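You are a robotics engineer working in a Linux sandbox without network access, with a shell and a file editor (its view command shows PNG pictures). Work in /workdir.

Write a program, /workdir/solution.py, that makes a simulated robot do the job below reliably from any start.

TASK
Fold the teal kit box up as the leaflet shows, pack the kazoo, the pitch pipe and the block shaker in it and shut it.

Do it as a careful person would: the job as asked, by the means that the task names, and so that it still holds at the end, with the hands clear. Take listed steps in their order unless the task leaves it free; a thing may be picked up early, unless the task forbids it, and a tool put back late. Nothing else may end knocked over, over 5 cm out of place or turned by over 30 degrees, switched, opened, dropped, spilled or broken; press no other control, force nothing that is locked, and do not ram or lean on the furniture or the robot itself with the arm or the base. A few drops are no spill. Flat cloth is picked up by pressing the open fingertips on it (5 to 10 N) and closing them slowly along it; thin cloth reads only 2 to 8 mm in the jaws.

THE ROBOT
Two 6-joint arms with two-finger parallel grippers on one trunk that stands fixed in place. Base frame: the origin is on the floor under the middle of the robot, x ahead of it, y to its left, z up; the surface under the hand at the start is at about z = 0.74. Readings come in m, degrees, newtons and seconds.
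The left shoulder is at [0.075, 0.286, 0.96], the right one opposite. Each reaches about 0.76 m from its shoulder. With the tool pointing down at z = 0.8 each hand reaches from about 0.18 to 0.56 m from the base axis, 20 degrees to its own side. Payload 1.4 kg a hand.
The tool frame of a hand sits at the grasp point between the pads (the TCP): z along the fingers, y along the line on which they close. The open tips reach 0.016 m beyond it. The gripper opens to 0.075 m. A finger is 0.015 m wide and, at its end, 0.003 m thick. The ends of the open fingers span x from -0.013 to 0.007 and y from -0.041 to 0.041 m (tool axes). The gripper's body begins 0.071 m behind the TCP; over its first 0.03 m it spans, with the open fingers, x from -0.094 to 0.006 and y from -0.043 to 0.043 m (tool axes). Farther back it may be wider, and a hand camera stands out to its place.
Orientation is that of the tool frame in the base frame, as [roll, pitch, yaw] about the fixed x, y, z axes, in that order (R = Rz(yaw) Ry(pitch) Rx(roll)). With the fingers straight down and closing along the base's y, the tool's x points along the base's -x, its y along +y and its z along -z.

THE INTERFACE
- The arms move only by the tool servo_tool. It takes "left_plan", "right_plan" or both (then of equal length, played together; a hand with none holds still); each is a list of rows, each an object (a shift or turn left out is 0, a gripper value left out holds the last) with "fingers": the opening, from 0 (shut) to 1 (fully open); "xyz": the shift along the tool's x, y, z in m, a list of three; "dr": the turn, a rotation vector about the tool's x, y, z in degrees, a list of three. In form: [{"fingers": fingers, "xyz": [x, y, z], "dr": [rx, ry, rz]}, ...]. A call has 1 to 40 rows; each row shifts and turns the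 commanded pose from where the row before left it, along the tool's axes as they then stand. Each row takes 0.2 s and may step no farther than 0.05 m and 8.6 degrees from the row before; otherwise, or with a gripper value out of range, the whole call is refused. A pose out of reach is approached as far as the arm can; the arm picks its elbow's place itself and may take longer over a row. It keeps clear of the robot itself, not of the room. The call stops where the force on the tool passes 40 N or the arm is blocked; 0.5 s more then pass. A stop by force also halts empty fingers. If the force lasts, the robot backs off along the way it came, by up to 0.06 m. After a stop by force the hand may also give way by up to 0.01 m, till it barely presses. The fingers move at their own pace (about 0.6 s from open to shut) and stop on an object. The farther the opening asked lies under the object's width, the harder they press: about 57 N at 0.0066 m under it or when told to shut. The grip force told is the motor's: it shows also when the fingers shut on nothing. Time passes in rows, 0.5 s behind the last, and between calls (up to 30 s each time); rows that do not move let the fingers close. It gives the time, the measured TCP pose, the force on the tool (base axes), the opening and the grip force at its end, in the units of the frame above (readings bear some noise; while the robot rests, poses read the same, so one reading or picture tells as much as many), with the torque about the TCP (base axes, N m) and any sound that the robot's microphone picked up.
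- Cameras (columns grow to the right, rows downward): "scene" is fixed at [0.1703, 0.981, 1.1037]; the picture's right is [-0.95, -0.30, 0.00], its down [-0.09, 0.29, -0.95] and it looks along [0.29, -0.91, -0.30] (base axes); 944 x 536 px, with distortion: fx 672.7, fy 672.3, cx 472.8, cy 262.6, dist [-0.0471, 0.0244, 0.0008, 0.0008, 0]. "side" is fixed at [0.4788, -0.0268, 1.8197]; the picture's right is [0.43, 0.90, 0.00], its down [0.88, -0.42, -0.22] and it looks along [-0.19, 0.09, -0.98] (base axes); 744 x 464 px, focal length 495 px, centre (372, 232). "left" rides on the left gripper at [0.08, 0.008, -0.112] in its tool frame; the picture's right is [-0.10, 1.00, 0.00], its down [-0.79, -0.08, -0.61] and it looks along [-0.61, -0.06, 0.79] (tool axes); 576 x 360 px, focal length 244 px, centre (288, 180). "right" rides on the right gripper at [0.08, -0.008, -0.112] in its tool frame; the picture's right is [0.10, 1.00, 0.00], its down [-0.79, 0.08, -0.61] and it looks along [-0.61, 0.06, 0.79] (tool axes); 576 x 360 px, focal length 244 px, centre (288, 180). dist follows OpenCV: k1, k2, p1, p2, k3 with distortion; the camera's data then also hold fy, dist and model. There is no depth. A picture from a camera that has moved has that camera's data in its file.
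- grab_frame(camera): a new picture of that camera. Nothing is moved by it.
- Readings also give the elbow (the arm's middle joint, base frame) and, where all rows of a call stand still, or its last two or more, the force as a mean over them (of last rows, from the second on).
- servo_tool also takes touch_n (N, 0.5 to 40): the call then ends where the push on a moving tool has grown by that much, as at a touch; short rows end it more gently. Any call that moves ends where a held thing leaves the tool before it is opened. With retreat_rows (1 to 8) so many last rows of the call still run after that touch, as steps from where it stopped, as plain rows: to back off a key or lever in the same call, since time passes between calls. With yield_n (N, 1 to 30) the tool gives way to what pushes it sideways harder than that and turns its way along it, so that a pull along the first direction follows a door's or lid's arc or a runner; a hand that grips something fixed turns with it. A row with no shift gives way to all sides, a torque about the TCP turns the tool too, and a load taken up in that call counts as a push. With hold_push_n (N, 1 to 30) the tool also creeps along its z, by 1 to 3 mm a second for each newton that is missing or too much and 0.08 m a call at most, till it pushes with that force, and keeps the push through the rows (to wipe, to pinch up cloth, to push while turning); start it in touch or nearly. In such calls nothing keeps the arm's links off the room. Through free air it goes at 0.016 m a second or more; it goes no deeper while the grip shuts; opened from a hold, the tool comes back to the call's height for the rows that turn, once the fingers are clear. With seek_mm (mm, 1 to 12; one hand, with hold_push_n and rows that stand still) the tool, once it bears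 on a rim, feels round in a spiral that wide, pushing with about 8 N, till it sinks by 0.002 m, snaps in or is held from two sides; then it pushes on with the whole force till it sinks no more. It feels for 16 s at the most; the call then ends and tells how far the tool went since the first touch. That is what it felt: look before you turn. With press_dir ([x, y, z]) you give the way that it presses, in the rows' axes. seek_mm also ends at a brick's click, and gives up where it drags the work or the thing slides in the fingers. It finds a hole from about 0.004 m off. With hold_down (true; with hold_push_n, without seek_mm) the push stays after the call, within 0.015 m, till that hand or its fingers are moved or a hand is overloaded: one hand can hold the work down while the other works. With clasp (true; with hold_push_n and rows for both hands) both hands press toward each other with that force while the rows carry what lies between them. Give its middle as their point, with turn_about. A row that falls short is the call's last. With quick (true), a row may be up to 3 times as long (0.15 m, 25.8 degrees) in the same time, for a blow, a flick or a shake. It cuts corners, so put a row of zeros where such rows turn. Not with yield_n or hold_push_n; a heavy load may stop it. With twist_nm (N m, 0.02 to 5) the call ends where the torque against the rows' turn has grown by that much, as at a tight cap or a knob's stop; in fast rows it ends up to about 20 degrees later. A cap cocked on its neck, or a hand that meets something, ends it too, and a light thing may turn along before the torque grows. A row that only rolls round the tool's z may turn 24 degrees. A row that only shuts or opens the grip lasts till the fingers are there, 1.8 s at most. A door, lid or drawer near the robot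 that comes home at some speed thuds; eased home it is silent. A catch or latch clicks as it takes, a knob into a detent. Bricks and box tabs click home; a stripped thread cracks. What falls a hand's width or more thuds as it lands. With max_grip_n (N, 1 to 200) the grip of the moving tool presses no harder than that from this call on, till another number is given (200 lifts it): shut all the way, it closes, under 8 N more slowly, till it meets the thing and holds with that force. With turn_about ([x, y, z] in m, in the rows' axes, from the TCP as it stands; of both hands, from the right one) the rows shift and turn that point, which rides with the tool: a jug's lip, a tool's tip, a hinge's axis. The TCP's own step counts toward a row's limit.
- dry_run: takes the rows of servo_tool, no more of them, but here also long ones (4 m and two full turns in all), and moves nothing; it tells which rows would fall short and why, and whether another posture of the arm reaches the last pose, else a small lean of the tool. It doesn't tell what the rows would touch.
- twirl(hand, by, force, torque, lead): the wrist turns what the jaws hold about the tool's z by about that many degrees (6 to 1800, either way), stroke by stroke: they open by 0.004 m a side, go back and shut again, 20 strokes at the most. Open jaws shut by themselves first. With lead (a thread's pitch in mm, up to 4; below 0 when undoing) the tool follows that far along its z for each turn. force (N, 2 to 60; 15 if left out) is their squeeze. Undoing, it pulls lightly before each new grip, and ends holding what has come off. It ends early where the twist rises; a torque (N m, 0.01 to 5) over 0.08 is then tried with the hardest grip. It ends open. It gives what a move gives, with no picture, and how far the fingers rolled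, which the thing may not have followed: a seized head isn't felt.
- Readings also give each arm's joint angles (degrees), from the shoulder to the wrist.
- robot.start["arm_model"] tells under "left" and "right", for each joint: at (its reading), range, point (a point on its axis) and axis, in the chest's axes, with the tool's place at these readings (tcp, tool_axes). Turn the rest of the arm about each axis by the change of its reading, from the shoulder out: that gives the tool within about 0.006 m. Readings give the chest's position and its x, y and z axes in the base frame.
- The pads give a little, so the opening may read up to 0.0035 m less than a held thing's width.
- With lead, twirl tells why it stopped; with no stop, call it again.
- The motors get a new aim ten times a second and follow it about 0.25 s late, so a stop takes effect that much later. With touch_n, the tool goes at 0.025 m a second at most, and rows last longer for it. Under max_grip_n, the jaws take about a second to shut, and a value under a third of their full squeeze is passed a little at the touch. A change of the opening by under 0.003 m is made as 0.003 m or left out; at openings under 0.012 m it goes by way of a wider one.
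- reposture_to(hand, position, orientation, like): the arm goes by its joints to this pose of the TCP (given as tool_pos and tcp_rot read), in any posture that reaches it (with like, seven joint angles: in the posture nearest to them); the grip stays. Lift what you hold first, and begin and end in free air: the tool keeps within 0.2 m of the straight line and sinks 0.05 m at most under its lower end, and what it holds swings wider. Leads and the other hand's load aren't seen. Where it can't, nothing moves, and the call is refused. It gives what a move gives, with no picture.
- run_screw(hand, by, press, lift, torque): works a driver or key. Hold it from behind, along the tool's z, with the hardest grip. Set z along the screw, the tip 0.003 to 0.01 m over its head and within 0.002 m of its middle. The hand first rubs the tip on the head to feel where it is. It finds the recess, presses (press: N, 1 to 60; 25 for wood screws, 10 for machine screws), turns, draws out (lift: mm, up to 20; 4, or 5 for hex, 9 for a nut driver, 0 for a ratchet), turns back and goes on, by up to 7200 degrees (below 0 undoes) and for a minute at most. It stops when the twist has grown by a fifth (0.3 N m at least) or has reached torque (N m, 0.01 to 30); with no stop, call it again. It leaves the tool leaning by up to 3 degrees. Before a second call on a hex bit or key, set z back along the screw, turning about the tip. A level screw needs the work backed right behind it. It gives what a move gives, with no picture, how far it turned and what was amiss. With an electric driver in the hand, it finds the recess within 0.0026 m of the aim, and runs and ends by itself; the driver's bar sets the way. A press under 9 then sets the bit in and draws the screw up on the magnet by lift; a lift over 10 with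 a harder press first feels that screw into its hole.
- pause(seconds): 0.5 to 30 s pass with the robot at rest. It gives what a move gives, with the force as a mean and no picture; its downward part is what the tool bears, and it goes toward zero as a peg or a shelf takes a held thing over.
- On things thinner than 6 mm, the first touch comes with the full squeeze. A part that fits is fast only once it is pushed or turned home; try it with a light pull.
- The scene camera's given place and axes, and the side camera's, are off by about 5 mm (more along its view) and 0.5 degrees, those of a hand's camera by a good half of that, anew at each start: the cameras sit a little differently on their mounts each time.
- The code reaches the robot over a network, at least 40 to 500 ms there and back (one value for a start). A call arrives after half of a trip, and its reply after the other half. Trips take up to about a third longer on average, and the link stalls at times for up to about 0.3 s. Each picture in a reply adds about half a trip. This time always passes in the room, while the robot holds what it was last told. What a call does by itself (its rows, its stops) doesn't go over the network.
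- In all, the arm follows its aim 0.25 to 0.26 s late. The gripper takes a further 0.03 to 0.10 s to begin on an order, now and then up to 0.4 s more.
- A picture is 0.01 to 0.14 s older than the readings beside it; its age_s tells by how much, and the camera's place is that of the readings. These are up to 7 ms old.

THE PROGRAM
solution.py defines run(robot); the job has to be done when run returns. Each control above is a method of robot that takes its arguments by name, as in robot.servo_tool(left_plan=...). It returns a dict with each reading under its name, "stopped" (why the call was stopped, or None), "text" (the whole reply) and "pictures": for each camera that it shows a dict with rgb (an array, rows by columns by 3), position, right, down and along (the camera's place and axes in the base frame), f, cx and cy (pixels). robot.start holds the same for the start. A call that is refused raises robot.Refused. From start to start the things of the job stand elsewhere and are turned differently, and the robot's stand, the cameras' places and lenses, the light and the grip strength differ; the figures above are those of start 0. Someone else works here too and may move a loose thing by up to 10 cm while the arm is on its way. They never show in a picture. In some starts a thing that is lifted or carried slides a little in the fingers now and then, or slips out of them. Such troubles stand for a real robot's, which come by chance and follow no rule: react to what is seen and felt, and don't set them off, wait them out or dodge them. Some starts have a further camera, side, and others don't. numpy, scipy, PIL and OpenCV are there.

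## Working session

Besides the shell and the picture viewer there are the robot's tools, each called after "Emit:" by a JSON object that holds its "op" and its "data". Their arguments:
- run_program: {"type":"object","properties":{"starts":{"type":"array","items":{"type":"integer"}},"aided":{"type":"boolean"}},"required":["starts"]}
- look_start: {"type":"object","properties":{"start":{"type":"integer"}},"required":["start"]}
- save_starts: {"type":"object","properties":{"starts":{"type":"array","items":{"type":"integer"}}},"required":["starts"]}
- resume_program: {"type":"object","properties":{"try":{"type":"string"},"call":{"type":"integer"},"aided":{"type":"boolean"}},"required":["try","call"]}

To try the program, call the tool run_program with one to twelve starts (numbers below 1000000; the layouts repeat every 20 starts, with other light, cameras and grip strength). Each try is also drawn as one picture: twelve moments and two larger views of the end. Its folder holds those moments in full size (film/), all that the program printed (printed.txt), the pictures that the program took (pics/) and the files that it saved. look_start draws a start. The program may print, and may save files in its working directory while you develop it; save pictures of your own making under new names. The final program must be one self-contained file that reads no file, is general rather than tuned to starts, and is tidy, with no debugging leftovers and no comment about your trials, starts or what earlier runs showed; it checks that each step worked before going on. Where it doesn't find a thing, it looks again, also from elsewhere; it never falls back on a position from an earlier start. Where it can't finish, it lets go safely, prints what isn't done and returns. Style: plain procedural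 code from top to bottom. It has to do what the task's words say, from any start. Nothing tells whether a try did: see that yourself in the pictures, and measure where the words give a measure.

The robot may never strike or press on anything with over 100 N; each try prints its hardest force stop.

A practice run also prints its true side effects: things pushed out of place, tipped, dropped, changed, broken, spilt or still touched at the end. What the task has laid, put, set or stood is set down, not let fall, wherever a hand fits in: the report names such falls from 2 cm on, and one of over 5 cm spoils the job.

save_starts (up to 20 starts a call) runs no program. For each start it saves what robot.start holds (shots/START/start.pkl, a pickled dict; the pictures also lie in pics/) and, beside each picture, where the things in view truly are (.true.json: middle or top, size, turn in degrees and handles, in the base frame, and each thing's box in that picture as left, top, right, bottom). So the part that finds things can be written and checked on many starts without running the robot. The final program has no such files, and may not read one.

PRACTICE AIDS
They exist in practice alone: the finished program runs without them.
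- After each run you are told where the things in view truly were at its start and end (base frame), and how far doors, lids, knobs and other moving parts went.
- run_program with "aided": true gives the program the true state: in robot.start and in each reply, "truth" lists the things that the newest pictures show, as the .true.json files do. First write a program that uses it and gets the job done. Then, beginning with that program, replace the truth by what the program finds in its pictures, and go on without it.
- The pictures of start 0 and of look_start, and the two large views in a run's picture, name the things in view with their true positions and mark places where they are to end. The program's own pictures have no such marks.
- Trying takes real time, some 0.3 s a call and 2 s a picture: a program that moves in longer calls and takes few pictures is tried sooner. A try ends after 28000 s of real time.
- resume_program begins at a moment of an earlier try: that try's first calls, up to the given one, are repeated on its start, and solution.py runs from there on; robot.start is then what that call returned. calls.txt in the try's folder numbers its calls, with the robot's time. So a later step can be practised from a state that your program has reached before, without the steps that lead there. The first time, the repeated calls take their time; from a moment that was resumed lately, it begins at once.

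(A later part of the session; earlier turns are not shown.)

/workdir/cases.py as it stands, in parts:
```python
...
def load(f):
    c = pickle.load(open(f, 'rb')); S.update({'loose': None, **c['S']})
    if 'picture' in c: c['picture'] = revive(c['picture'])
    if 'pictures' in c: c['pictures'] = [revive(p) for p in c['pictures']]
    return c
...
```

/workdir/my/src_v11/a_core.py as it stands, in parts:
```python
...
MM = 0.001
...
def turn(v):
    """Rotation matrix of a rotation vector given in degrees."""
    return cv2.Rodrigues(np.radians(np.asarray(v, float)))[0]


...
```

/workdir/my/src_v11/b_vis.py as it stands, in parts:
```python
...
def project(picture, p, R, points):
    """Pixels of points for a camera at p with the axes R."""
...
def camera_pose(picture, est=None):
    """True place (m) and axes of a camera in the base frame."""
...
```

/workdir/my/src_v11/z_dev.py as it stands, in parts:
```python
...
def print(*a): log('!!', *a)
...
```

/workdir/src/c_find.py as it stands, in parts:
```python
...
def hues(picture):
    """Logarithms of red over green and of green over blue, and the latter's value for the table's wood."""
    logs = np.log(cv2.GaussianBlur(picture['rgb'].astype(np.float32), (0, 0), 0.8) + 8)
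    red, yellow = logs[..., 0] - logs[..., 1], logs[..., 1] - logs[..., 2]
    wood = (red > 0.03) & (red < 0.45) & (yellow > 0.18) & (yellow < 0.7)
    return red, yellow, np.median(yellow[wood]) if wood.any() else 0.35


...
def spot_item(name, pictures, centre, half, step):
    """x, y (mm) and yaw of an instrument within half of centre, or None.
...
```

View /workdir/my/m.png

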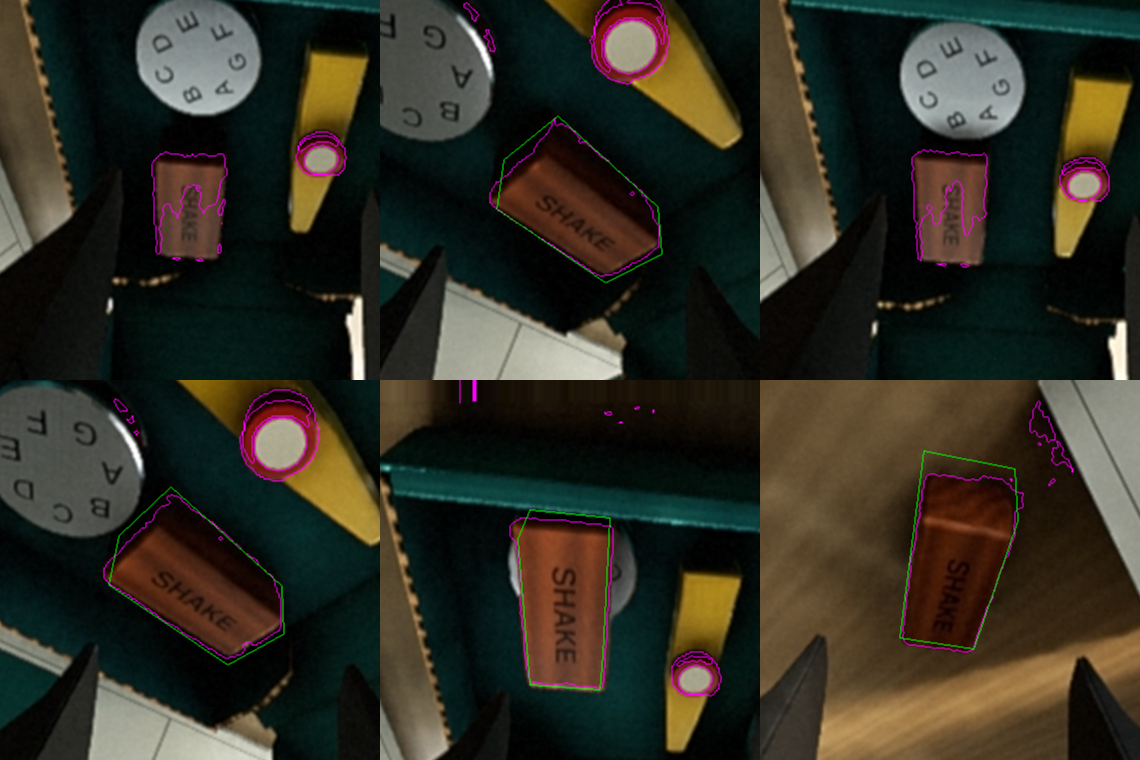

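```bash
cd /workdir && cat > my/t37.py <<'E'
exec(open('/workdir/cases.py').read())
import os
for f in sorted(glob.glob('/workdir/runs/10[01]_*/c/spot_*')+glob.glob('/workdir/runs/099_*/c/spot_*')):
    c=pickle.load(open(f,'rb'))
    if c['name']!='block shaker' or c['args'][1]!=130: continue
    t=c['true']
    if np.abs(t[:2]-c['args'][0]).max()>80: continue
    c=load(f); p=c['pictures'][0]; P,R=camera_pose(p); red,yel,wood=hues(p)
    d=turn([0,0,t[2]])[:2,0]; d=d*np.sign(d[1]); out=[]
    for s in (-25,0,25):
        v=[]
        for o in (-10,10):
            xy=t[:2]+d*s+np.array([d[1],-d[0]])*o
            uv=project(p,P,R,np.array([xy[0]*MM,xy[1]*MM,.773])).astype(int)
            v.append((red[uv[1],uv[0]],yel[uv[1],uv[0]]))
        out.append(np.round(max(v),2))
    r=spot_item('block shaker',[p],*c['args'])
    print(f.split('runs/')[1][:25],round(float(wood),2),*out,None if r is None else np.round(r[:2]-t[:2]))
E
python3 my/t37.py; cat src/b_vis.py
```

```text
099_start1/c/spot_701_90. 0.32 [0.53 0.33] [0.5  0.28] [0.46 0.24] [3. 7.]
099_start11/c/spot_639_88 0.34 [0.44 0.31] [0.41 0.27] [0.36 0.23] [ 7. 14.]
099_start13/c/spot_556_84 0.31 [0.44 0.24] [0.42 0.21] [0.38 0.18] [ 3. 11.]
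099_start14/c/spot_626_85 0.35 [0.59 0.34] [0.54 0.31] [0.53 0.3 ] [-1. 11.]
099_start15/c/spot_784_10 0.31 [0.46 0.3 ] [0.39 0.23] [0.39 0.21] [1. 8.]
099_start24/c/spot_621_91 0.29 [0.46 0.26] [0.39 0.21] [0.38 0.19] [1. 9.]
099_start26/c/spot_638_90 0.34 [0.5  0.31] [0.46 0.3 ] [0.4  0.24] [4. 9.]
099_start29/c/spot_600_86 0.33 [0.53 0.31] [0.49 0.32] [0.49 0.24] [4. 9.]
099_start3/c/spot_763_97. 0.4 [0.51 0.23] [0.44 0.2 ] [0.42 0.2 ] [3. 9.]
099_start3/c/spot_780_103 0.4 [0.55 0.3 ] [0.42 0.16] [0.41 0.16] [4. 8.]
099_start39/c/spot_634_95 0.23 [0.8  0.57] [0.79 0.5 ] [0.76 0.58] [ 3. 25.]
099_start39/c/spot_651_10 0.23 [0.5 0.2] [0.44 0.13] [0.39 0.09] [ 4. 17.]
099_start7/c/spot_604_93. 0.34 [0.48 0.29] [0.44 0.26] [0.39 0.22] [2. 7.]
101_start20/c/spot_639_88 0.33 [0.51 0.3 ] [0.47 0.25] [0.47 0.24] [-0. 11.]
101_start22/c/spot_728_96 0.29 [0.39 0.21] [0.33 0.14] [0.29 0.13] None
101_start22/c/spot_750_10 0.29 [0.68 0.32] [0.34 0.18] [0.32 0.16] [ 2. 19.]
101_start25/c/spot_656_87 0.39 [0.46 0.27] [0.4  0.22] [0.4  0.22] [-0. 10.]
101_start28/c/spot_606_85 0.32 [0.49 0.28] [0.46 0.24] [0.47 0.24] [ 1. 11.]
101_start30/c/spot_647_88 0.35 [0.5  0.32] [0.45 0.26] [0.47 0.28] [2. 9.]
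101_start32/c/spot_617_84 0.36 [0.41 0.31] [0.36 0.25] [0.35 0.22] None
101_start32/c/spot_640_90 0.36 [0.43 0.31] [0.37 0.25] [0.34 0.25] [3. 9.]
101_start36/c/spot_710_88 0.35 [0.54 0.33] [0.54 0.3 ] [0.48 0.24] [-1.  8.]
101_start37/c/spot_608_86 0.4 [0.47 0.29] [0.36 0.26] [0.34 0.23] None
101_start37/c/spot_634_93 0.4 [0.44 0.3 ] [0.4  0.25] [0.36 0.21] None
101_start37/c/spot_656_99 0.4 [0.46 0.3 ] [0.4  0.24] [0.34 0.22] None
101_start37/c/spot_679_10 0.4 [0.45 0.23] [0.39 0.26] [0.34 0.22] None
101_start37/c/spot_710_11 0.4 [0.44 0.3 ] [0.4  0.25] [0.34 0.21] None
101_start37/c/spot_732_11 0.4 [0.44 0.3 ] [0.41 0.26] [0.35 0.22] None
101_start37/c/spot_754_12 0.4 [0.84 0.58] [0.62 0.47] [0.52 0.37] [ 2. 17.]
101_start37/c/spot_785_13 0.4 [0.86 0.6 ] [0.58 0.47] [0.52 0.37] [ 2. 17.]
101_start38/c/spot_565_83 0.27 [0.44 0.22] [0.39 0.17] [0.37 0.16] [ 1. 11.]
101_start41/c/spot_691_86 0.37 [0.48 0.35] [0.45 0.29] [0.32 0.21] [2. 7.]
101_start43/c/spot_656_87 0.35 [0.53 0.32] [0.51 0.29] [0.48 0.31] [3. 7.]
101_start55/c/spot_682_91 0.34 [0.48 0.26] [0.44 0.23] [0.39 0.19] [-1.  9.]


# ---------------------------------------------------------------- the box's shape

def both_halves(half):
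    return half + [(-x, y) for x, y in half[::-1]]


def mirrored(outline):
    return [(-x, y) for x, y in outline[::-1]]


CARD = 3.0
SIDE = [(81.5, -83.2), (126.6, -83.2), (126.6, 83.2), (81.5, 83.2)]
FRONT_EAR = [(84.5, -83.2), (84.5, -140.8), (114.5, -140.8), (125.6, -121), (125.6, -83.2)]
BACK_EAR = [(84.5, 83.2), (125.6, 83.2), (125.6, 114), (114.5, 134), (84.5, 134)]
WING = [(77, 136.5), (86, 139.5), (96, 147.5), (105, 160), (113.5, 178), (113.5, 274), (77, 288)]
# Each panel of the flat blank, in mm: the panel that it hangs on, a point and the axis of its crease, its outline.
PANELS = {
    'floor': (None, (0, 0), (0, 0), both_halves([(81.5, -86.5), (81.5, 86.5)])),
    'near side': ('floor', (-81.5, 0), (0, 1), mirrored(SIDE)),
    'far side': ('floor', (81.5, 0), (0, -1), SIDE),
    'near front ear': ('near side', (0, -83.2), (-1, 0), mirrored(FRONT_EAR)),
    'far front ear': ('far side', (0, -83.2), (-1, 0), FRONT_EAR),
    'near back ear': ('near side', (0, 83.2), (1, 0), mirrored(BACK_EAR)),
    'far back ear': ('far side', (0, 83.2), (1, 0), BACK_EAR),
    'front wall': ('floor', (0, -86.5), (-1, 0), both_halves([(83, -131.7), (83, -86.5)])),
    'wall top': ('front wall', (0, -131.7), (-1, 0), both_halves([(79, -138.4), (79, -131.7)])),
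    'inner wall': ('wall top', (0, -138.4), (-1, 0), both_halves(
        [(27.5, -180.8), (29.5, -183.4), (60.5, -183.4), (62.5, -180.8), (76.5, -180.8), (79, -138.4)])),
    'back wall': ('floor', (0, 86.5), (1, 0), both_halves([(81.5, 86.5), (81.5, 131.6)])),
    'lid': ('back wall', (0, 131.6), (1, 0), both_halves([(77, 131.6), (77, 295.2)])),
    'near wing': ('lid', (-77, 0), (0, 1), mirrored(WING)),
    'far wing': ('lid', (77, 0), (0, -1), WING),
    'lid flap': ('lid', (0, 295.2), (1, 0), both_halves([(72.5, 295.2), (60, 331.2)])),
}


def panel_frames(angles):
    """For each panel the rotation and shift that take it from the flat blank to its folded place."""
    frames = {}
    for name, (parent, point, axis, _) in PANELS.items():
        R0, t0 = frames.get(parent, (np.eye(3), np.array([0, 0, CARD / 2])))
        R, p = turn(np.array([*axis, 0]) * angles.get(name, 0)), np.array([*point, 0])
        frames[name] = R0 @ R, R0 @ (p - R @ p) + t0
    return frames


def on_panel(name, xyz, angles=None):
    """Where a point of the flat blank (z from the card's middle) stands in the box's frame."""
    R, t = panel_frames(S['angles'] if angles is None else angles)[name]
    return np.asarray(xyz, float) @ R.T + t


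def angle(*names):
    return sum(S['angles'].get(name, 0) for name in names)


def hangs_on(panel, crease):
    return panel is not None and (panel == crease or hangs_on(PANELS[panel][0], crease))


def rim_samples(spacing=4.0):
    """Points along every panel's outline, with the outline's direction and the panel's number."""
    points, ways, owners = [], [], []
    for number, panel in enumerate(PANELS.values()):
        outline = np.array(panel[3], float)
        for a, b in zip(outline, np.roll(outline, -1, 0)):
            n = int(np.linalg.norm(b - a) / spacing)
            for i in range(n):
                points.append([*(a + (b - a) * (i + 0.5) / n), 0])
                ways.append([*unit(b - a), 0])
                owners.append(number)
    return np.array(points), np.array(ways), np.array(owners)


def blank_raster():
    """The number of the panel at each quarter millimetre of the flat blank, and -1 beside it."""
    raster = np.full((2200, 1120), -1, np.int8)
    for number, panel in enumerate(PANELS.values()):
        cv2.fillPoly(raster, [np.round((panel[3] - RASTER_CORNER) * 64 - 8).astype(np.int32)], number, shift=4)
    return raster


RASTER_CORNER = np.array([-140, -200])
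RASTER = blank_raster()
RIM, RIM_WAY, RIM_OWNER = rim_samples()


def cast(p, rays, frames, names=PANELS, behind=None):
    """How far rays from p go till they meet these panels, and whether they meet a teal face or a cut edge."""
    def panel_at(xy):
        column, row = np.clip((xy - RASTER_CORNER) * 4, 0, np.array(RASTER.shape[::-1]) - 1).astype(int).T
        return RASTER[row, column]

    depth, teal = behind or (np.full(len(rays), 1e6), np.zeros(len(rays), bool))
    for number, name in enumerate(PANELS):
        if name in names:
            A, t = frames[name]
            start, ways = (p - t) @ A, rays @ A
            near, far = [(np.sign(start[2]) * face * CARD / 2 - start[2]) / (ways[:, 2] + 1e-12) for face in (1, -1)]
            first, last = [panel_at(start[:2] + s[:, None] * ways[:, :2]) for s in (near, far)]
            distance = np.where(first == number, near, far)
            hit = ((first == number) | (last == number)) & (distance > 0) & (distance < depth)
            depth, teal = np.where(hit, distance, depth), np.where(hit, first >= 0, teal)
    return depth, teal


# ---------------------------------------------------------------- pictures

def camera_axes(picture):
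    return Rotation.from_matrix(np.array([picture['right'], picture['down'], picture['along']]).T).as_matrix()


def project(picture, p, R, points):
    """Pixels of points for a camera at p with the axes R."""
    q = (points - p) @ R
    xy = q[..., :2] / np.maximum(q[..., 2:], 1e-6)
    if 'dist' in picture:
        k1, k2 = picture['dist'][:2]
        r2 = np.minimum((xy ** 2).sum(-1, keepdims=True), 1.5)
        xy = xy * (1 + k1 * r2 + k2 * r2 ** 2)
    return xy * [picture['f'], picture.get('fy', picture['f'])] + [picture['cx'] - 0.5, picture['cy'] - 0.5]


def sample(image, pixels):
    return map_coordinates(image, [pixels[..., 1], pixels[..., 0]], order=1, mode='nearest')


def rays_through(picture, R, pixels):
    """Directions, of depth 1, through pixels of a hand's camera."""
    xy = (pixels - [picture['cx'] - 0.5, picture['cy'] - 0.5]) / picture['f']
    return np.c_[xy, np.ones(len(xy))] @ R.T


def beside_gripper(picture, gap):
    """1 for the pixels of a hand's camera that its own gripper does not cover."""
    half = gap / 2
    finger = np.array([(7, half, 16), (7, half + 3, 16), (-13, half, 16), (7, half + 23, -47),
                       (7, half + 25, -70), (-60, half, -60)])
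    body = np.array([(x, y, z) for x in (-60, 7) for y in (-46, 46) for z in (-64, -90)])
    covered = np.zeros(picture['rgb'].shape[:2], np.uint8)
    for part in (finger, finger * [1, -1, 1], body):
        corners = project(picture, *camera_on_hand(picture, S['est']), part * MM)
        cv2.fillConvexPoly(covered, cv2.convexHull(corners.astype(np.int32)), 1)
    return 1 - cv2.dilate(covered, np.ones((13, 13), np.uint8)).astype(np.float32)


def prepared(picture, hand=None):
    """A picture with its colour layers; a hand's also with the joint readings and the camera's nominal mount."""
    picture = dict(picture, hand=hand, usable=np.ones(picture['rgb'].shape[:2], np.float32))
    if hand:
        p, R = read_pose(hand)
        picture.update(q=read_joints(hand), gap=gap_of(hand),
                       mount=(R.T @ (picture['position'] - p), R.T @ camera_axes(picture)))
        picture['usable'] = beside_gripper(picture, picture['gap'])
    r, g, b = cv2.GaussianBlur(picture['rgb'].astype(np.float32), (0, 0), 0.7).transpose(2, 0, 1)
    share = 2 * (np.minimum(g, b) - r) / (g + b + 30)
    picture.update(level=(g + b) / 2 - r, share=share, green=g,
                   teal=np.clip((share - 0.17) / 0.12, -1, 1) * np.clip(np.maximum(r, g) / 20, 0, 1) * picture['usable'])
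    return picture


def grab(camera):
    return prepared(S['robot'].grab_frame(camera=camera)['pictures'][camera], camera if camera in HANDS else None)


def camera_on_hand(picture, est):
    cal = est[CAL[picture['hand']]]
    return picture['mount'][0] + cal[6:9] * MM, turn(cal[9:12]) @ picture['mount'][1]


def camera_pose(picture, est=None):
    """True place (m) and axes of a camera in the base frame."""
    if not picture['hand']:
        return np.array(picture['position']), camera_axes(picture)
    est = S['est'] if est is None else est
    p, R = true_forward(picture['hand'], picture['q'], est)[:2]
    shift, axes = camera_on_hand(picture, est)
    return p + R @ shift, R @ axes


def camera_in_box(picture, est=None):
    p, R = camera_pose(picture, est)
    origin, axes = box_frame(None if est is None else est[BOX])
    return (p - origin) @ axes / MM, axes.T @ R


def slopes(function):
    """Jacobian of a function of the estimate."""
    value = function(S['est'])
    return np.array([(function(S['est'] + 0.01 * e) - value) / 0.01 for e in np.eye(len(S['est']))]).T


def find_tip(rgb, near, half=20, zoom=4):
    """Pixel of a fingertip's apex: the top of the grey finger against the coloured card."""
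    u, v = np.round(near).astype(int) - half
    patch = cv2.resize(rgb[v:v + 2 * half, u:u + 2 * half].astype(np.float32), None, fx=zoom, fy=zoom,
                       interpolation=cv2.INTER_CUBIC)
    colour = patch[..., 1:].mean(2) - patch[..., 0]
    card = np.median(colour[:6 * zoom])
    count, labels, stats, _ = cv2.connectedComponentsWithStats((colour < card / 2).astype(np.uint8))
    if card < 25 or count < 2:
        return None
    finger = 1 + np.argmax(stats[1:, 4] * (stats[1:, 1] + stats[1:, 3] == len(patch)))
    top = stats[finger, 1]
    columns = np.nonzero(labels[top:top + 2 * zoom] == finger)[1]
    if top < 3 or np.ptp(columns) > 8 * zoom:
        return None
    return np.array([u + (columns.mean() + 0.5) / zoom, v + top / zoom]) - 0.5


def learn_mount(picture):
    """Correct the camera's place on the hand by where the open fingertips show."""
    half = (picture['gap'] / 2 + 1.5) * MM
    apexes = np.array([[0.0065, -half, 0.015], [0.0065, half, 0.015]])

    def expected(est):
        return project(picture, *camera_on_hand(picture, est), apexes).ravel()

    seen = [find_tip(picture['rgb'], pixel) for pixel in expected(S['est']).reshape(2, 2)]
    if any(pixel is None for pixel in seen):
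        return False
    J, surprise = slopes(expected), np.ravel(seen) - expected(S['est'])
    spread = J @ S['cov'] @ J.T + 0.4 ** 2 * np.eye(4)
    if surprise @ np.linalg.solve(spread, surprise) > 25:
        return False
    gain = S['cov'] @ J.T @ np.linalg.inv(spread)
    S['est'] = S['est'] + gain @ surprise
    S['cov'] = S['cov'] - gain @ J @ S['cov']
    return True


def edge_matches(picture, p, R, angles, reach, ignore):
    """Points where the model's teal ends, their normals in the picture, and how far along these it truly ends.

    Also tells the panels of these points, and of all that were looked for.
    """
    frames = panel_frames(angles)
    A, t = (np.array(part)[RIM_OWNER] for part in zip(*frames.values()))
    facing = np.sign(((p - t) * A[:, :, 2]).sum(1, keepdims=True))
    middle, way = np.einsum('nij,nj->ni', A, RIM) + t, np.einsum('nij,nj->ni', A, RIM_WAY) * facing
    points = np.r_[middle + facing * A[:, :, 2] * CARD / 2, middle - facing * A[:, :, 2] * CARD / 2]
    owners, pixels = np.tile(RIM_OWNER, 2), project(picture, p, R, points)
    along = project(picture, p, R, points + 0.1 * np.r_[way, -way]) - pixels
    normals = np.c_[-along[:, 1], along[:, 0]] / (np.linalg.norm(along, axis=1, keepdims=True) + 1e-12)
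    distance = (points - p) @ R[:, 2]
    keep = (pixels > 3).all(1) & (pixels < np.array(picture['teal'].shape[::-1]) - 4).all(1) & (distance > 20)
    keep &= (sample(picture['usable'], pixels) > 0.9) & ~ignore[owners]
    points, owners, pixels, normals, distance = (part[keep] for part in (points, owners, pixels, normals, distance))
    (depth_in, teal_in), (depth_out, teal_out), (_, teal_far) = (
        cast(p, rays_through(picture, R, pixels + k * normals), frames) for k in (-1.2, 1.2, 7 if reach > 8 else 1.8))
    keep = teal_in & ~teal_out & ~teal_far & (np.minimum(abs(depth_in - distance), abs(depth_out - distance)) < 8)
    points, owners, pixels, normals = (part[keep] for part in (points, owners, pixels, normals))

    steps = np.arange(-reach - 3, reach + 3.01, 0.5)
    lines = pixels[:, None] + steps[None, :, None] * normals[:, None]
    level, share, green, usable = (sample(picture[layer], lines) for layer in ('level', 'share', 'green', 'usable'))
    drop = level[:, 4:-8] - level[:, 8:-4]
    beyond = share[:, 12:] if reach > 8 else np.minimum(share[:, 9:-3], share[:, 12:])
    card = (share > 0.25) | ((green < 14) & (reach <= 8))   # in deep shade the teal is black
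    score = drop / (green[:, :-12] + 40) * (card[:, :-12] & (beyond < 0.17) & (usable[:, 12:] > 0.5))
    score *= np.exp(-0.5 * (steps[6:-6] / reach) ** 2)
    rows, best = np.arange(len(score)), np.clip(score.argmax(1), 1, score.shape[1] - 2)
    a, b, c = drop[rows, best - 1], drop[rows, best], drop[rows, best + 1]
    shifts = steps[6:-6][best] + 0.5 * np.clip(0.5 * (a - c) / np.minimum(a - 2 * b + c, -1e-3), -1, 1)
    found = score[rows, best] > 0.08
    return points[found], normals[found], shifts[found], owners[found], owners


def best_cover(picture, p, R, creases, candidates, every=1):
    """Of these sets of angles for the creases, the one with which the model's teal covers the picture's best."""
    rows, columns = 2 * np.array(np.nonzero(picture['teal'][::2, ::2]))[:, ::every]
    rays, evidence = rays_through(picture, R, np.c_[columns, rows]), picture['teal'][rows, columns]
    moving = [name for name in PANELS if any(hangs_on(name, crease) for crease in creases)]
    behind = cast(p, rays, panel_frames(S['angles']), set(PANELS) - set(moving))

    def cover(degrees):
        return evidence @ cast(p, rays, panel_frames({**S['angles'], **dict(zip(creases, degrees))}), moving, behind)[1]

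    return dict(zip(creases, max(candidates, key=cover)))


def best_angles(picture, p, R, creases):
    """Search the angles of these creases, coarsely and then finely."""
    step = 3 * len(creases)
    best = best_cover(picture, p, R, creases, product(range(0, 115, step), repeat=len(creases)), len(creases) ** 2)
    return best_cover(picture, p, R, creases, product(*(a + np.arange(-2, 3) * step / 3 for a in best.values())))


def fit_box(picture, creases=()):
    """Fit the box's edges in a hand's picture; correct the estimate and these creases' angles, and tell if it fits."""
    p0, R0 = camera_in_box(picture)

    def view(est):
        p, R = camera_in_box(picture, est)
        return np.r_[p, turn_of(R @ R0.T)]

    H = slopes(view)
    view_cov = H @ S['cov'] @ H.T + np.diag(np.square([1.2, 1.2, 0.8, 0.2, 0.2, 0.2]))
    prior = np.eye(6 + len(creases)) / 6.0 ** 2
    prior[:6, :6] = np.linalg.inv(view_cov)
    moved_by = np.array([[hangs_on(name, crease) for name in PANELS] for crease in creases], bool).reshape(-1, len(PANELS))
    loose = np.array([hangs_on(name, S['loose']) for name in PANELS])
    x, start, unknown = np.zeros(len(prior)), dict(S['angles']), moved_by.any(0)
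    for reach in (40, 30, 20, 12, 8, 5, 6, 4, 3, 3):
        p, R = p0 + x[:3], turn(x[3:6]) @ R0
        if reach == 6 and creases:
            start.update(best_angles(picture, p, R, creases))
            unknown[:] = False
        angles = {**start, **{crease: start.get(crease, 0) + d for crease, d in zip(creases, x[6:])}}
        points, normals, shifts, owners, sought = edge_matches(picture, p, R, angles, reach, unknown | loose)
        if len(points) < 12 and reach > 8:
            continue
        if len(points) < 12:
            return False
        motions = [-np.tile(e, (len(points), 1)) for e in np.eye(3)]
        motions += [-np.radians(np.cross(e, points - p)) for e in np.eye(3)]
        for crease, moves in zip(creases, moved_by):
            A, t = panel_frames(angles)[crease]
            hinge, axis = (A[:, :2] @ part for part in PANELS[crease][1:3])
            motions.append(np.radians(np.cross(axis, points - hinge - t)) * moves[owners, None])
        pixels = project(picture, p, R, points)
        J = np.array([((project(picture, p, R, points + 0.01 * m) - pixels) * normals).sum(1) / 0.01 for m in motions]).T
        scale, change = max(0.7, reach / 4), np.zeros(len(x))
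        for k in range(5):
            weights = (1 / (1 + ((shifts - J @ change) / scale) ** 2) ** 2 if k else np.full(len(J), 0.25)) / (2 * scale) ** 2
            information = J.T @ (J * weights[:, None]) + prior
            change = np.linalg.solve(information, J.T @ (weights * shifts) - prior @ x)
        x += change
    good = abs(shifts - J @ change) < 1.3
    S['fit'] = (p0 + x[:3], turn(x[3:6]) @ R0, {**start, **{crease: start[crease] + d for crease, d in zip(creases, x[6:])}}, good.sum(), len(J), len(sought), x, [int((good & moves[owners]).sum()) for moves in moved_by])  # DEV
    if good.sum() < max(40, 0.4 * len(sought)) or any(moves[owners[good]].sum() < 0.3 * moves[sought].sum() - 3 for moves in moved_by):
        return False
    gain = S['cov'] @ H.T @ prior[:6, :6]
    S['est'] = S['est'] + gain @ x[:6]
    S['cov'] = S['cov'] - gain @ (view_cov - np.linalg.inv(information)[:6, :6]) @ gain.T
    S['angles'].update({crease: start[crease] + d for crease, d in zip(creases, x[6:])})
    return True


def box_may_have_moved(mm, degrees):
    S['cov'][BOX, BOX] += np.diag(np.square([mm, mm, degrees]))
```

```bash
cd /workdir && python3 - <<'E'
import json,glob
for d in sorted(glob.glob('shots/*'))[:20]:
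    o={}
    for f in glob.glob(d+'/pics/*.true.json'):
        j=json.load(open(f)); L=j if isinstance(j,list) else j.get('things',j)
        for t in (L if isinstance(L,list) else L.values()):
            if any(k in t.get('name','') for k in('shaker','kazoo','pitch')): o[t['name']]=t.get('size')
    print(d,o)
E
cat src/z_dev.py | head -130
```

```text
shots/0 {'kazoo': [0.11, 0.026, 0.026], 'pitch pipe': [0.054, 0.054, 0.018], 'block shaker': [0.07, 0.034, 0.03]}
shots/1 {'kazoo': [0.11, 0.026, 0.026], 'pitch pipe': [0.054, 0.054, 0.018], 'block shaker': [0.07, 0.034, 0.03]}
shots/10 {'kazoo': [0.11, 0.026, 0.026], 'pitch pipe': [0.054, 0.054, 0.018], 'block shaker': [0.07, 0.034, 0.03]}
shots/11 {'kazoo': [0.11, 0.026, 0.026], 'pitch pipe': [0.054, 0.054, 0.018], 'block shaker': [0.07, 0.034, 0.03]}
shots/12 {'kazoo': [0.11, 0.026, 0.026], 'pitch pipe': [0.054, 0.054, 0.018], 'block shaker': [0.07, 0.034, 0.03]}
shots/13 {'kazoo': [0.11, 0.026, 0.026], 'pitch pipe': [0.054, 0.054, 0.018], 'block shaker': [0.07, 0.034, 0.03]}
shots/14 {'kazoo': [0.11, 0.026, 0.026], 'pitch pipe': [0.054, 0.054, 0.018], 'block shaker': [0.07, 0.034, 0.03]}
shots/15 {'kazoo': [0.11, 0.026, 0.026], 'pitch pipe': [0.054, 0.054, 0.018], 'block shaker': [0.07, 0.034, 0.03]}
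shots/16 {'kazoo': [0.11, 0.026, 0.026], 'pitch pipe': [0.054, 0.054, 0.018], 'block shaker': [0.07, 0.034, 0.03]}
shots/17 {'kazoo': [0.11, 0.026, 0.026], 'pitch pipe': [0.054, 0.054, 0.018], 'block shaker': [0.07, 0.034, 0.03]}
shots/18 {'kazoo': [0.11, 0.026, 0.026], 'pitch pipe': [0.054, 0.054, 0.018], 'block shaker': [0.07, 0.034, 0.03]}
shots/19 {'kazoo': [0.11, 0.026, 0.026], 'pitch pipe': [0.054, 0.054, 0.018], 'block shaker': [0.07, 0.034, 0.03]}
shots/2 {'kazoo': [0.11, 0.026, 0.026], 'pitch pipe': [0.054, 0.054, 0.018], 'block shaker': [0.07, 0.034, 0.03]}
shots/3 {'kazoo': [0.11, 0.026, 0.026], 'pitch pipe': [0.054, 0.054, 0.018], 'block shaker': [0.07, 0.034, 0.03]}
shots/4 {'kazoo': [0.11, 0.026, 0.026], 'pitch pipe': [0.054, 0.054, 0.018], 'block shaker': [0.07, 0.034, 0.03]}
shots/5 {'kazoo': [0.11, 0.026, 0.026], 'pitch pipe': [0.054, 0.054, 0.018], 'block shaker': [0.07, 0.034, 0.03]}
shots/6 {'kazoo': [0.11, 0.026, 0.026], 'pitch pipe': [0.054, 0.054, 0.018], 'block shaker': [0.07, 0.034, 0.03]}
shots/7 {'kazoo': [0.11, 0.026, 0.026], 'pitch pipe': [0.054, 0.054, 0.018], 'block shaker': [0.07, 0.034, 0.03]}
shots/8 {'kazoo': [0.11, 0.026, 0.026], 'pitch pipe': [0.054, 0.054, 0.018], 'block shaker': [0.07, 0.034, 0.03]}
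shots/9 {'kazoo': [0.11, 0.026, 0.026], 'pitch pipe': [0.054, 0.054, 0.018], 'block shaker': [0.07, 0.034, 0.03]}


# ---------------------------------------------------------------- DEV ONLY
import pickle, os, re, builtins, sys, time as _time
from PIL import Image
np.set_printoptions(precision=1, suppress=True, linewidth=200)
TN = {'left side': 'near side', 'right side': 'far side', 'left front ear': 'near front ear', 'right front ear': 'far front ear',
      'left back ear': 'near back ear', 'right back ear': 'far back ear', 'left lid wing': 'near wing', 'right lid wing': 'far wing'}
SHORT = {'near side': 'nS', 'far side': 'fS', 'near front ear': 'nFE', 'far front ear': 'fFE', 'near back ear': 'nBE', 'far back ear': 'fBE',
         'front wall': 'FW', 'wall top': 'WT', 'inner wall': 'IW', 'back wall': 'BW', 'lid': 'L', 'near wing': 'nW', 'far wing': 'fW', 'lid flap': 'LF'}
D = {'n': 0, 'truth': {}, 'calls': 0, 'fresh': set(), 'last': {}, 't0': _time.time(), 'notes': []}
def log(*a, f='log.txt'):
    with open(f, 'a') as h: builtins.print(*a, file=h)
def print(*a): log('!!', *a)
def true_angles(): return {n: t['now'] for n, t in D['truth'].items() if 'now' in t}
def true_box():
    b = D['truth'].get('teal kit box'); return np.array([b['centre'][0] * 1000, b['centre'][1] * 1000, b['yaw']]) if b else np.full(3, np.nan)
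def true_item(n):
    b = D['truth'].get(n); return np.array([b['centre'][0] * 1000, b['centre'][1] * 1000, b['yaw'] % 180, b['centre'][2] * 1000 - 740, b['tilt']]) if b else np.full(5, np.nan)
def angs(a): return ' '.join(f'{SHORT[n]}{v:.0f}' for n, v in a.items() if abs(v) > 0.5)
class Spy:
    def __init__(s, robot): s.r = robot; s.start = robot.start; s.Refused = robot.Refused; s.see(robot.start)
    def see(s, r):
        D['fresh'] = set()
        for t in r.get('truth') or []:
            n = t['name'].replace('teal kit box ', ''); D['truth'][TN.get(n, n)] = t; D['fresh'].add(TN.get(n, n))
    def __getattr__(s, k):
        def f(**kw):
            r = getattr(s.r, k)(**kw)
            if k == 'dry_run':
                D['dry'] = D.get('dry', 0) + 1; D['calls'] += D.get('drycount', 1)
                if 'short' in r['text']: log('   dry', sys._getframe(3).f_code.co_name, r['text'][:170], f='trace.txt')
                return r
            D['calls'] += 1; s.see(r)
            if k == 'grab_frame': return r
            if 'out of reach' in r['text'] or r['stopped']: log('   TEXT', ' / '.join(l for l in r['text'].splitlines() if 'reach' in l or 'stop' in l)[:330])
            fr, chain = sys._getframe(1), []
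            while fr and fr.f_code.co_name != 'run':
                if fr.f_code.co_name not in ('send', 'play', 'move', 'w', 'wait', '<listcomp>', '_look', '_pinch', 'exp', 'go'): chain.append(f'{fr.f_code.co_name}:{fr.f_lineno}')
                fr = fr.f_back
            keep_, S['reply'] = S['reply'], r
            a = true_angles(); ch = {n: v for n, v in a.items() if abs(v - D['last'].get(n, 0)) > 0.7}; D['last'].update(ch)
            hs = [h for h in HANDS if h + '_plan' in kw]
            log(D['calls'], f"{r['time']:.0f}s", '<'.join(chain[:2]), '|', ' '.join(f'{SHORT[n]}{v:.0f}' for n, v in ch.items()), '| B', true_box(),
                *[f"| {h[0]}{tip_in_box(h)} g{gap_of(h):.1f}/{r[h + '_grasp_force']:.0f} F{(np.array(r[h + '_force']) @ box_frame()[1]).round()}" for h in hs],
                *[l for l in r['text'].splitlines() if 'heard' in l], r['stopped'] or '', f='trace.txt')
            if D.get('pinch') and k == 'servo_tool':
                ph, crease = 'left', D['pinch']; inward = np.cross([*PANELS[crease][2], 0.0], UP); y = box_frame()[1].T @ tip_pose(ph)[1][:, 1]
                i = (tip_in_box(ph) - [*PANELS[crease][1], 0]) @ inward + abs(y @ inward) * gap_of(ph) / 2
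                if r[ph + '_force'][2] > 8: D['notes'].append(f"i{i:.0f} g{gap_of(ph):.0f} F{r[ph + '_force'][2]:.0f} A{a.get(crease, 0):.0f}" + (f"+{a.get('wall top', 0):.0f}" if crease == 'inner wall' else ''))
            S['reply'] = keep_
            for l in r['text'].splitlines():
                if 'heard' in l: log('   SOUND', l)
            return r
        return f
def say(tag='', hands=()):
    log(f"[{D['calls']} {S['reply']['time']:.0f}s real {_time.time() - D['t0']:.0f}] {tag} |", angs(true_angles()), '| box', true_box(),
        *[f"| {h[0]} {tip_in_box(h)} g{gap_of(h):.1f}" for h in hands])
def overlay(c, p, R, ang, s=1.0):
    im = cv2.resize(c['rgb'], None, fx=s, fy=s, interpolation=cv2.INTER_CUBIC)
    for n, (A, t) in panel_frames(ang).items():
        o = np.array(PANELS[n][3]) @ A[:, :2].T + t + np.sign((p - t) @ A[:, 2]) * CARD / 2 * A[:, 2]
        cv2.polylines(im, [np.clip(((project(c, p, R, o) + .5) * s - .5) * 8, -1e5, 1e5).astype(np.int32)], True, (255, 0, 0), 1, cv2.LINE_AA, 3)
    return im
def shot(cam, tag=''):
    c = S['robot'].grab_frame(camera=cam)['pictures'][cam]; im = c['rgb']
    if cam not in HANDS:
        o, B = box_frame(); ctr = o + B @ [0, D.get('focus', 0), 0.05]; uv = project(c, c['position'], camera_axes(c), ctr); w = 0.27 * c['f'] / np.linalg.norm(ctr - c['position'])
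        im = np.array(Image.fromarray(im).resize((640, 400), Image.BICUBIC) if w > 400 else Image.fromarray(im).crop((int(uv[0] - w), int(uv[1] - w * .625), int(uv[0] + w), int(uv[1] + w * .625))).resize((640, 400), Image.BICUBIC))
    keep(im, tag)
def keep(im, tag):
    os.makedirs('v', exist_ok=True); Image.fromarray(im).save(f"v/{D['calls']:03d}_{tag.replace(' ', '_')}.png")
def state(): return {k: v for k, v in S.items() if k != 'robot'}
def dump(name):
    pickle.dump(({**state(), 'reply': {k: v for k, v in S['reply'].items() if k != 'pictures'}}, D), open(f'st_{name}.pkl', 'wb'))
def restore(robot, path):
    s, d = pickle.load(open(path, 'rb')); S.update({'loose': None, 'source': None, 'again': False, **s}); D.update(d, t0=_time.time()); S['robot'] = Spy(robot)
def slim(p): return {**{k: v for k, v in p.items() if k not in ('usable', 'level', 'share', 'green', 'teal', 'rgb')}, 'png': cv2.imencode('.png', p['rgb'])[1]}
def save_case(kind, obj):
    os.makedirs('c', exist_ok=True); D['n'] += 1; pickle.dump(obj, open(f"c/{kind}_{D['calls']:03d}_{D['n']}.pkl", 'wb'))
_fit_box, _spot_item, _pinch, _begin, _free, _let_go = fit_box, spot_item, pinch, begin, free_table_beyond, let_go
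def fit_box(picture, creases=()):
    before = pickle.loads(pickle.dumps({k: S[k] for k in ('est', 'cov', 'angles', 'arm', 'loose')})); S['fit'] = None
    ok = _fit_box(picture, creases); f = S['fit']; a = true_angles()
    save_case('fit', dict(S=before, picture=slim(picture), creases=list(creases), angles=a, box=true_box(), ok=ok))
    log(f"  {D['calls']} fit {picture['hand'][0]} {'ok' if ok else 'BAD'}", *([f'{f[3]}/{f[5]} d{f[6][:3].round()}', ' '.join(f'{SHORT[c]}{f[2][c]:.0f}/{a.get(c, np.nan):.0f}(n{n})' for c, n in zip(creases, f[7]))] if f else []),
        'box', S['est'][BOX].round(), 'err', (S['est'][BOX] - true_box()).round())
    return ok
def spot_item(name, pictures, centre, half, step):
    r = _spot_item(name, pictures, centre, half, step); t = true_item(name)
    if name not in ITEMS: return r
    save_case('spot', dict(S={k: S[k] for k in ('est', 'cov', 'angles', 'arm')}, pictures=[slim(p) for p in pictures], name=name, args=(centre, half, step), true=t))
    if r is not None or not np.abs(t[:2] - centre).max() > half: log(f"  {D['calls']} spot {name[:5]} n{len(pictures)}", r, 'true', t)
    return r
def pinch(name, *a):
    D['pinch'] = name; D['notes'] = []
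    try: _pinch(name, *a)
    finally: D['pinch'] = None; log('     pinch', SHORT[name], ' | '.join(D['notes']), f"bias {S['landing'].get(name, 0):.0f}")
def begin(robot): _begin(Spy(robot))
_lid_opening = lid_opening
def lid_opening():
    r = _lid_opening(); a = true_angles(); log(f"  {D['calls']} LID open {r:.0f} true {180 - a['lid'] - a['back wall']:.1f} LF{a['lid flap']:.0f}"); return r
def free_table_beyond(pictures):
    r = _free(pictures); l = D['truth'].get('leaflet')
    save_case('free', dict(S={k: S[k] for k in ('est', 'cov', 'angles', 'arm')}, pictures=[slim(p) for p in pictures], leaflet=l))
    log(f'  room {r:.0f}', l and (l['centre'], l['size'], l['yaw'])); return r
def let_go():
    say('FAILED', HANDS); shot('scene', 'failed'); _let_go()
def _wrap(i, step):
    def w():
        step(); say(f'== {i} {step.__name__}'); dump(str(i))
        if i >= 7: shot('scene', step.__name__); dump(str(i))
        log(f"   resume {i} at {D['calls']}")
    return w
STEPS = [(what, _wrap(i, step)) for i, (what, step) in enumerate(STEPS)]
_run = run
def go(robot, first=0, last=99, path=None):
    global STEPS, begin
    STEPS = STEPS[first:last + 1]
    if path: begin = lambda robot: restore(robot, path)
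    _run(robot)
def run(robot):
    import traceback
    try: exp(robot)
    except Exception as e:
        log('ERR', repr(e), [f'{f.name}:{f.line[:70]}' for f in traceback.extract_tb(e.__traceback__)[1:]][-4:])
        try: say('end'); shot('scene', 'err')
        except Exception: pass
def same_start(run, step): return f"/workdir/runs/{run:03d}_start{os.getcwd().split('start')[-1]}/st_{step}.pkl"
```

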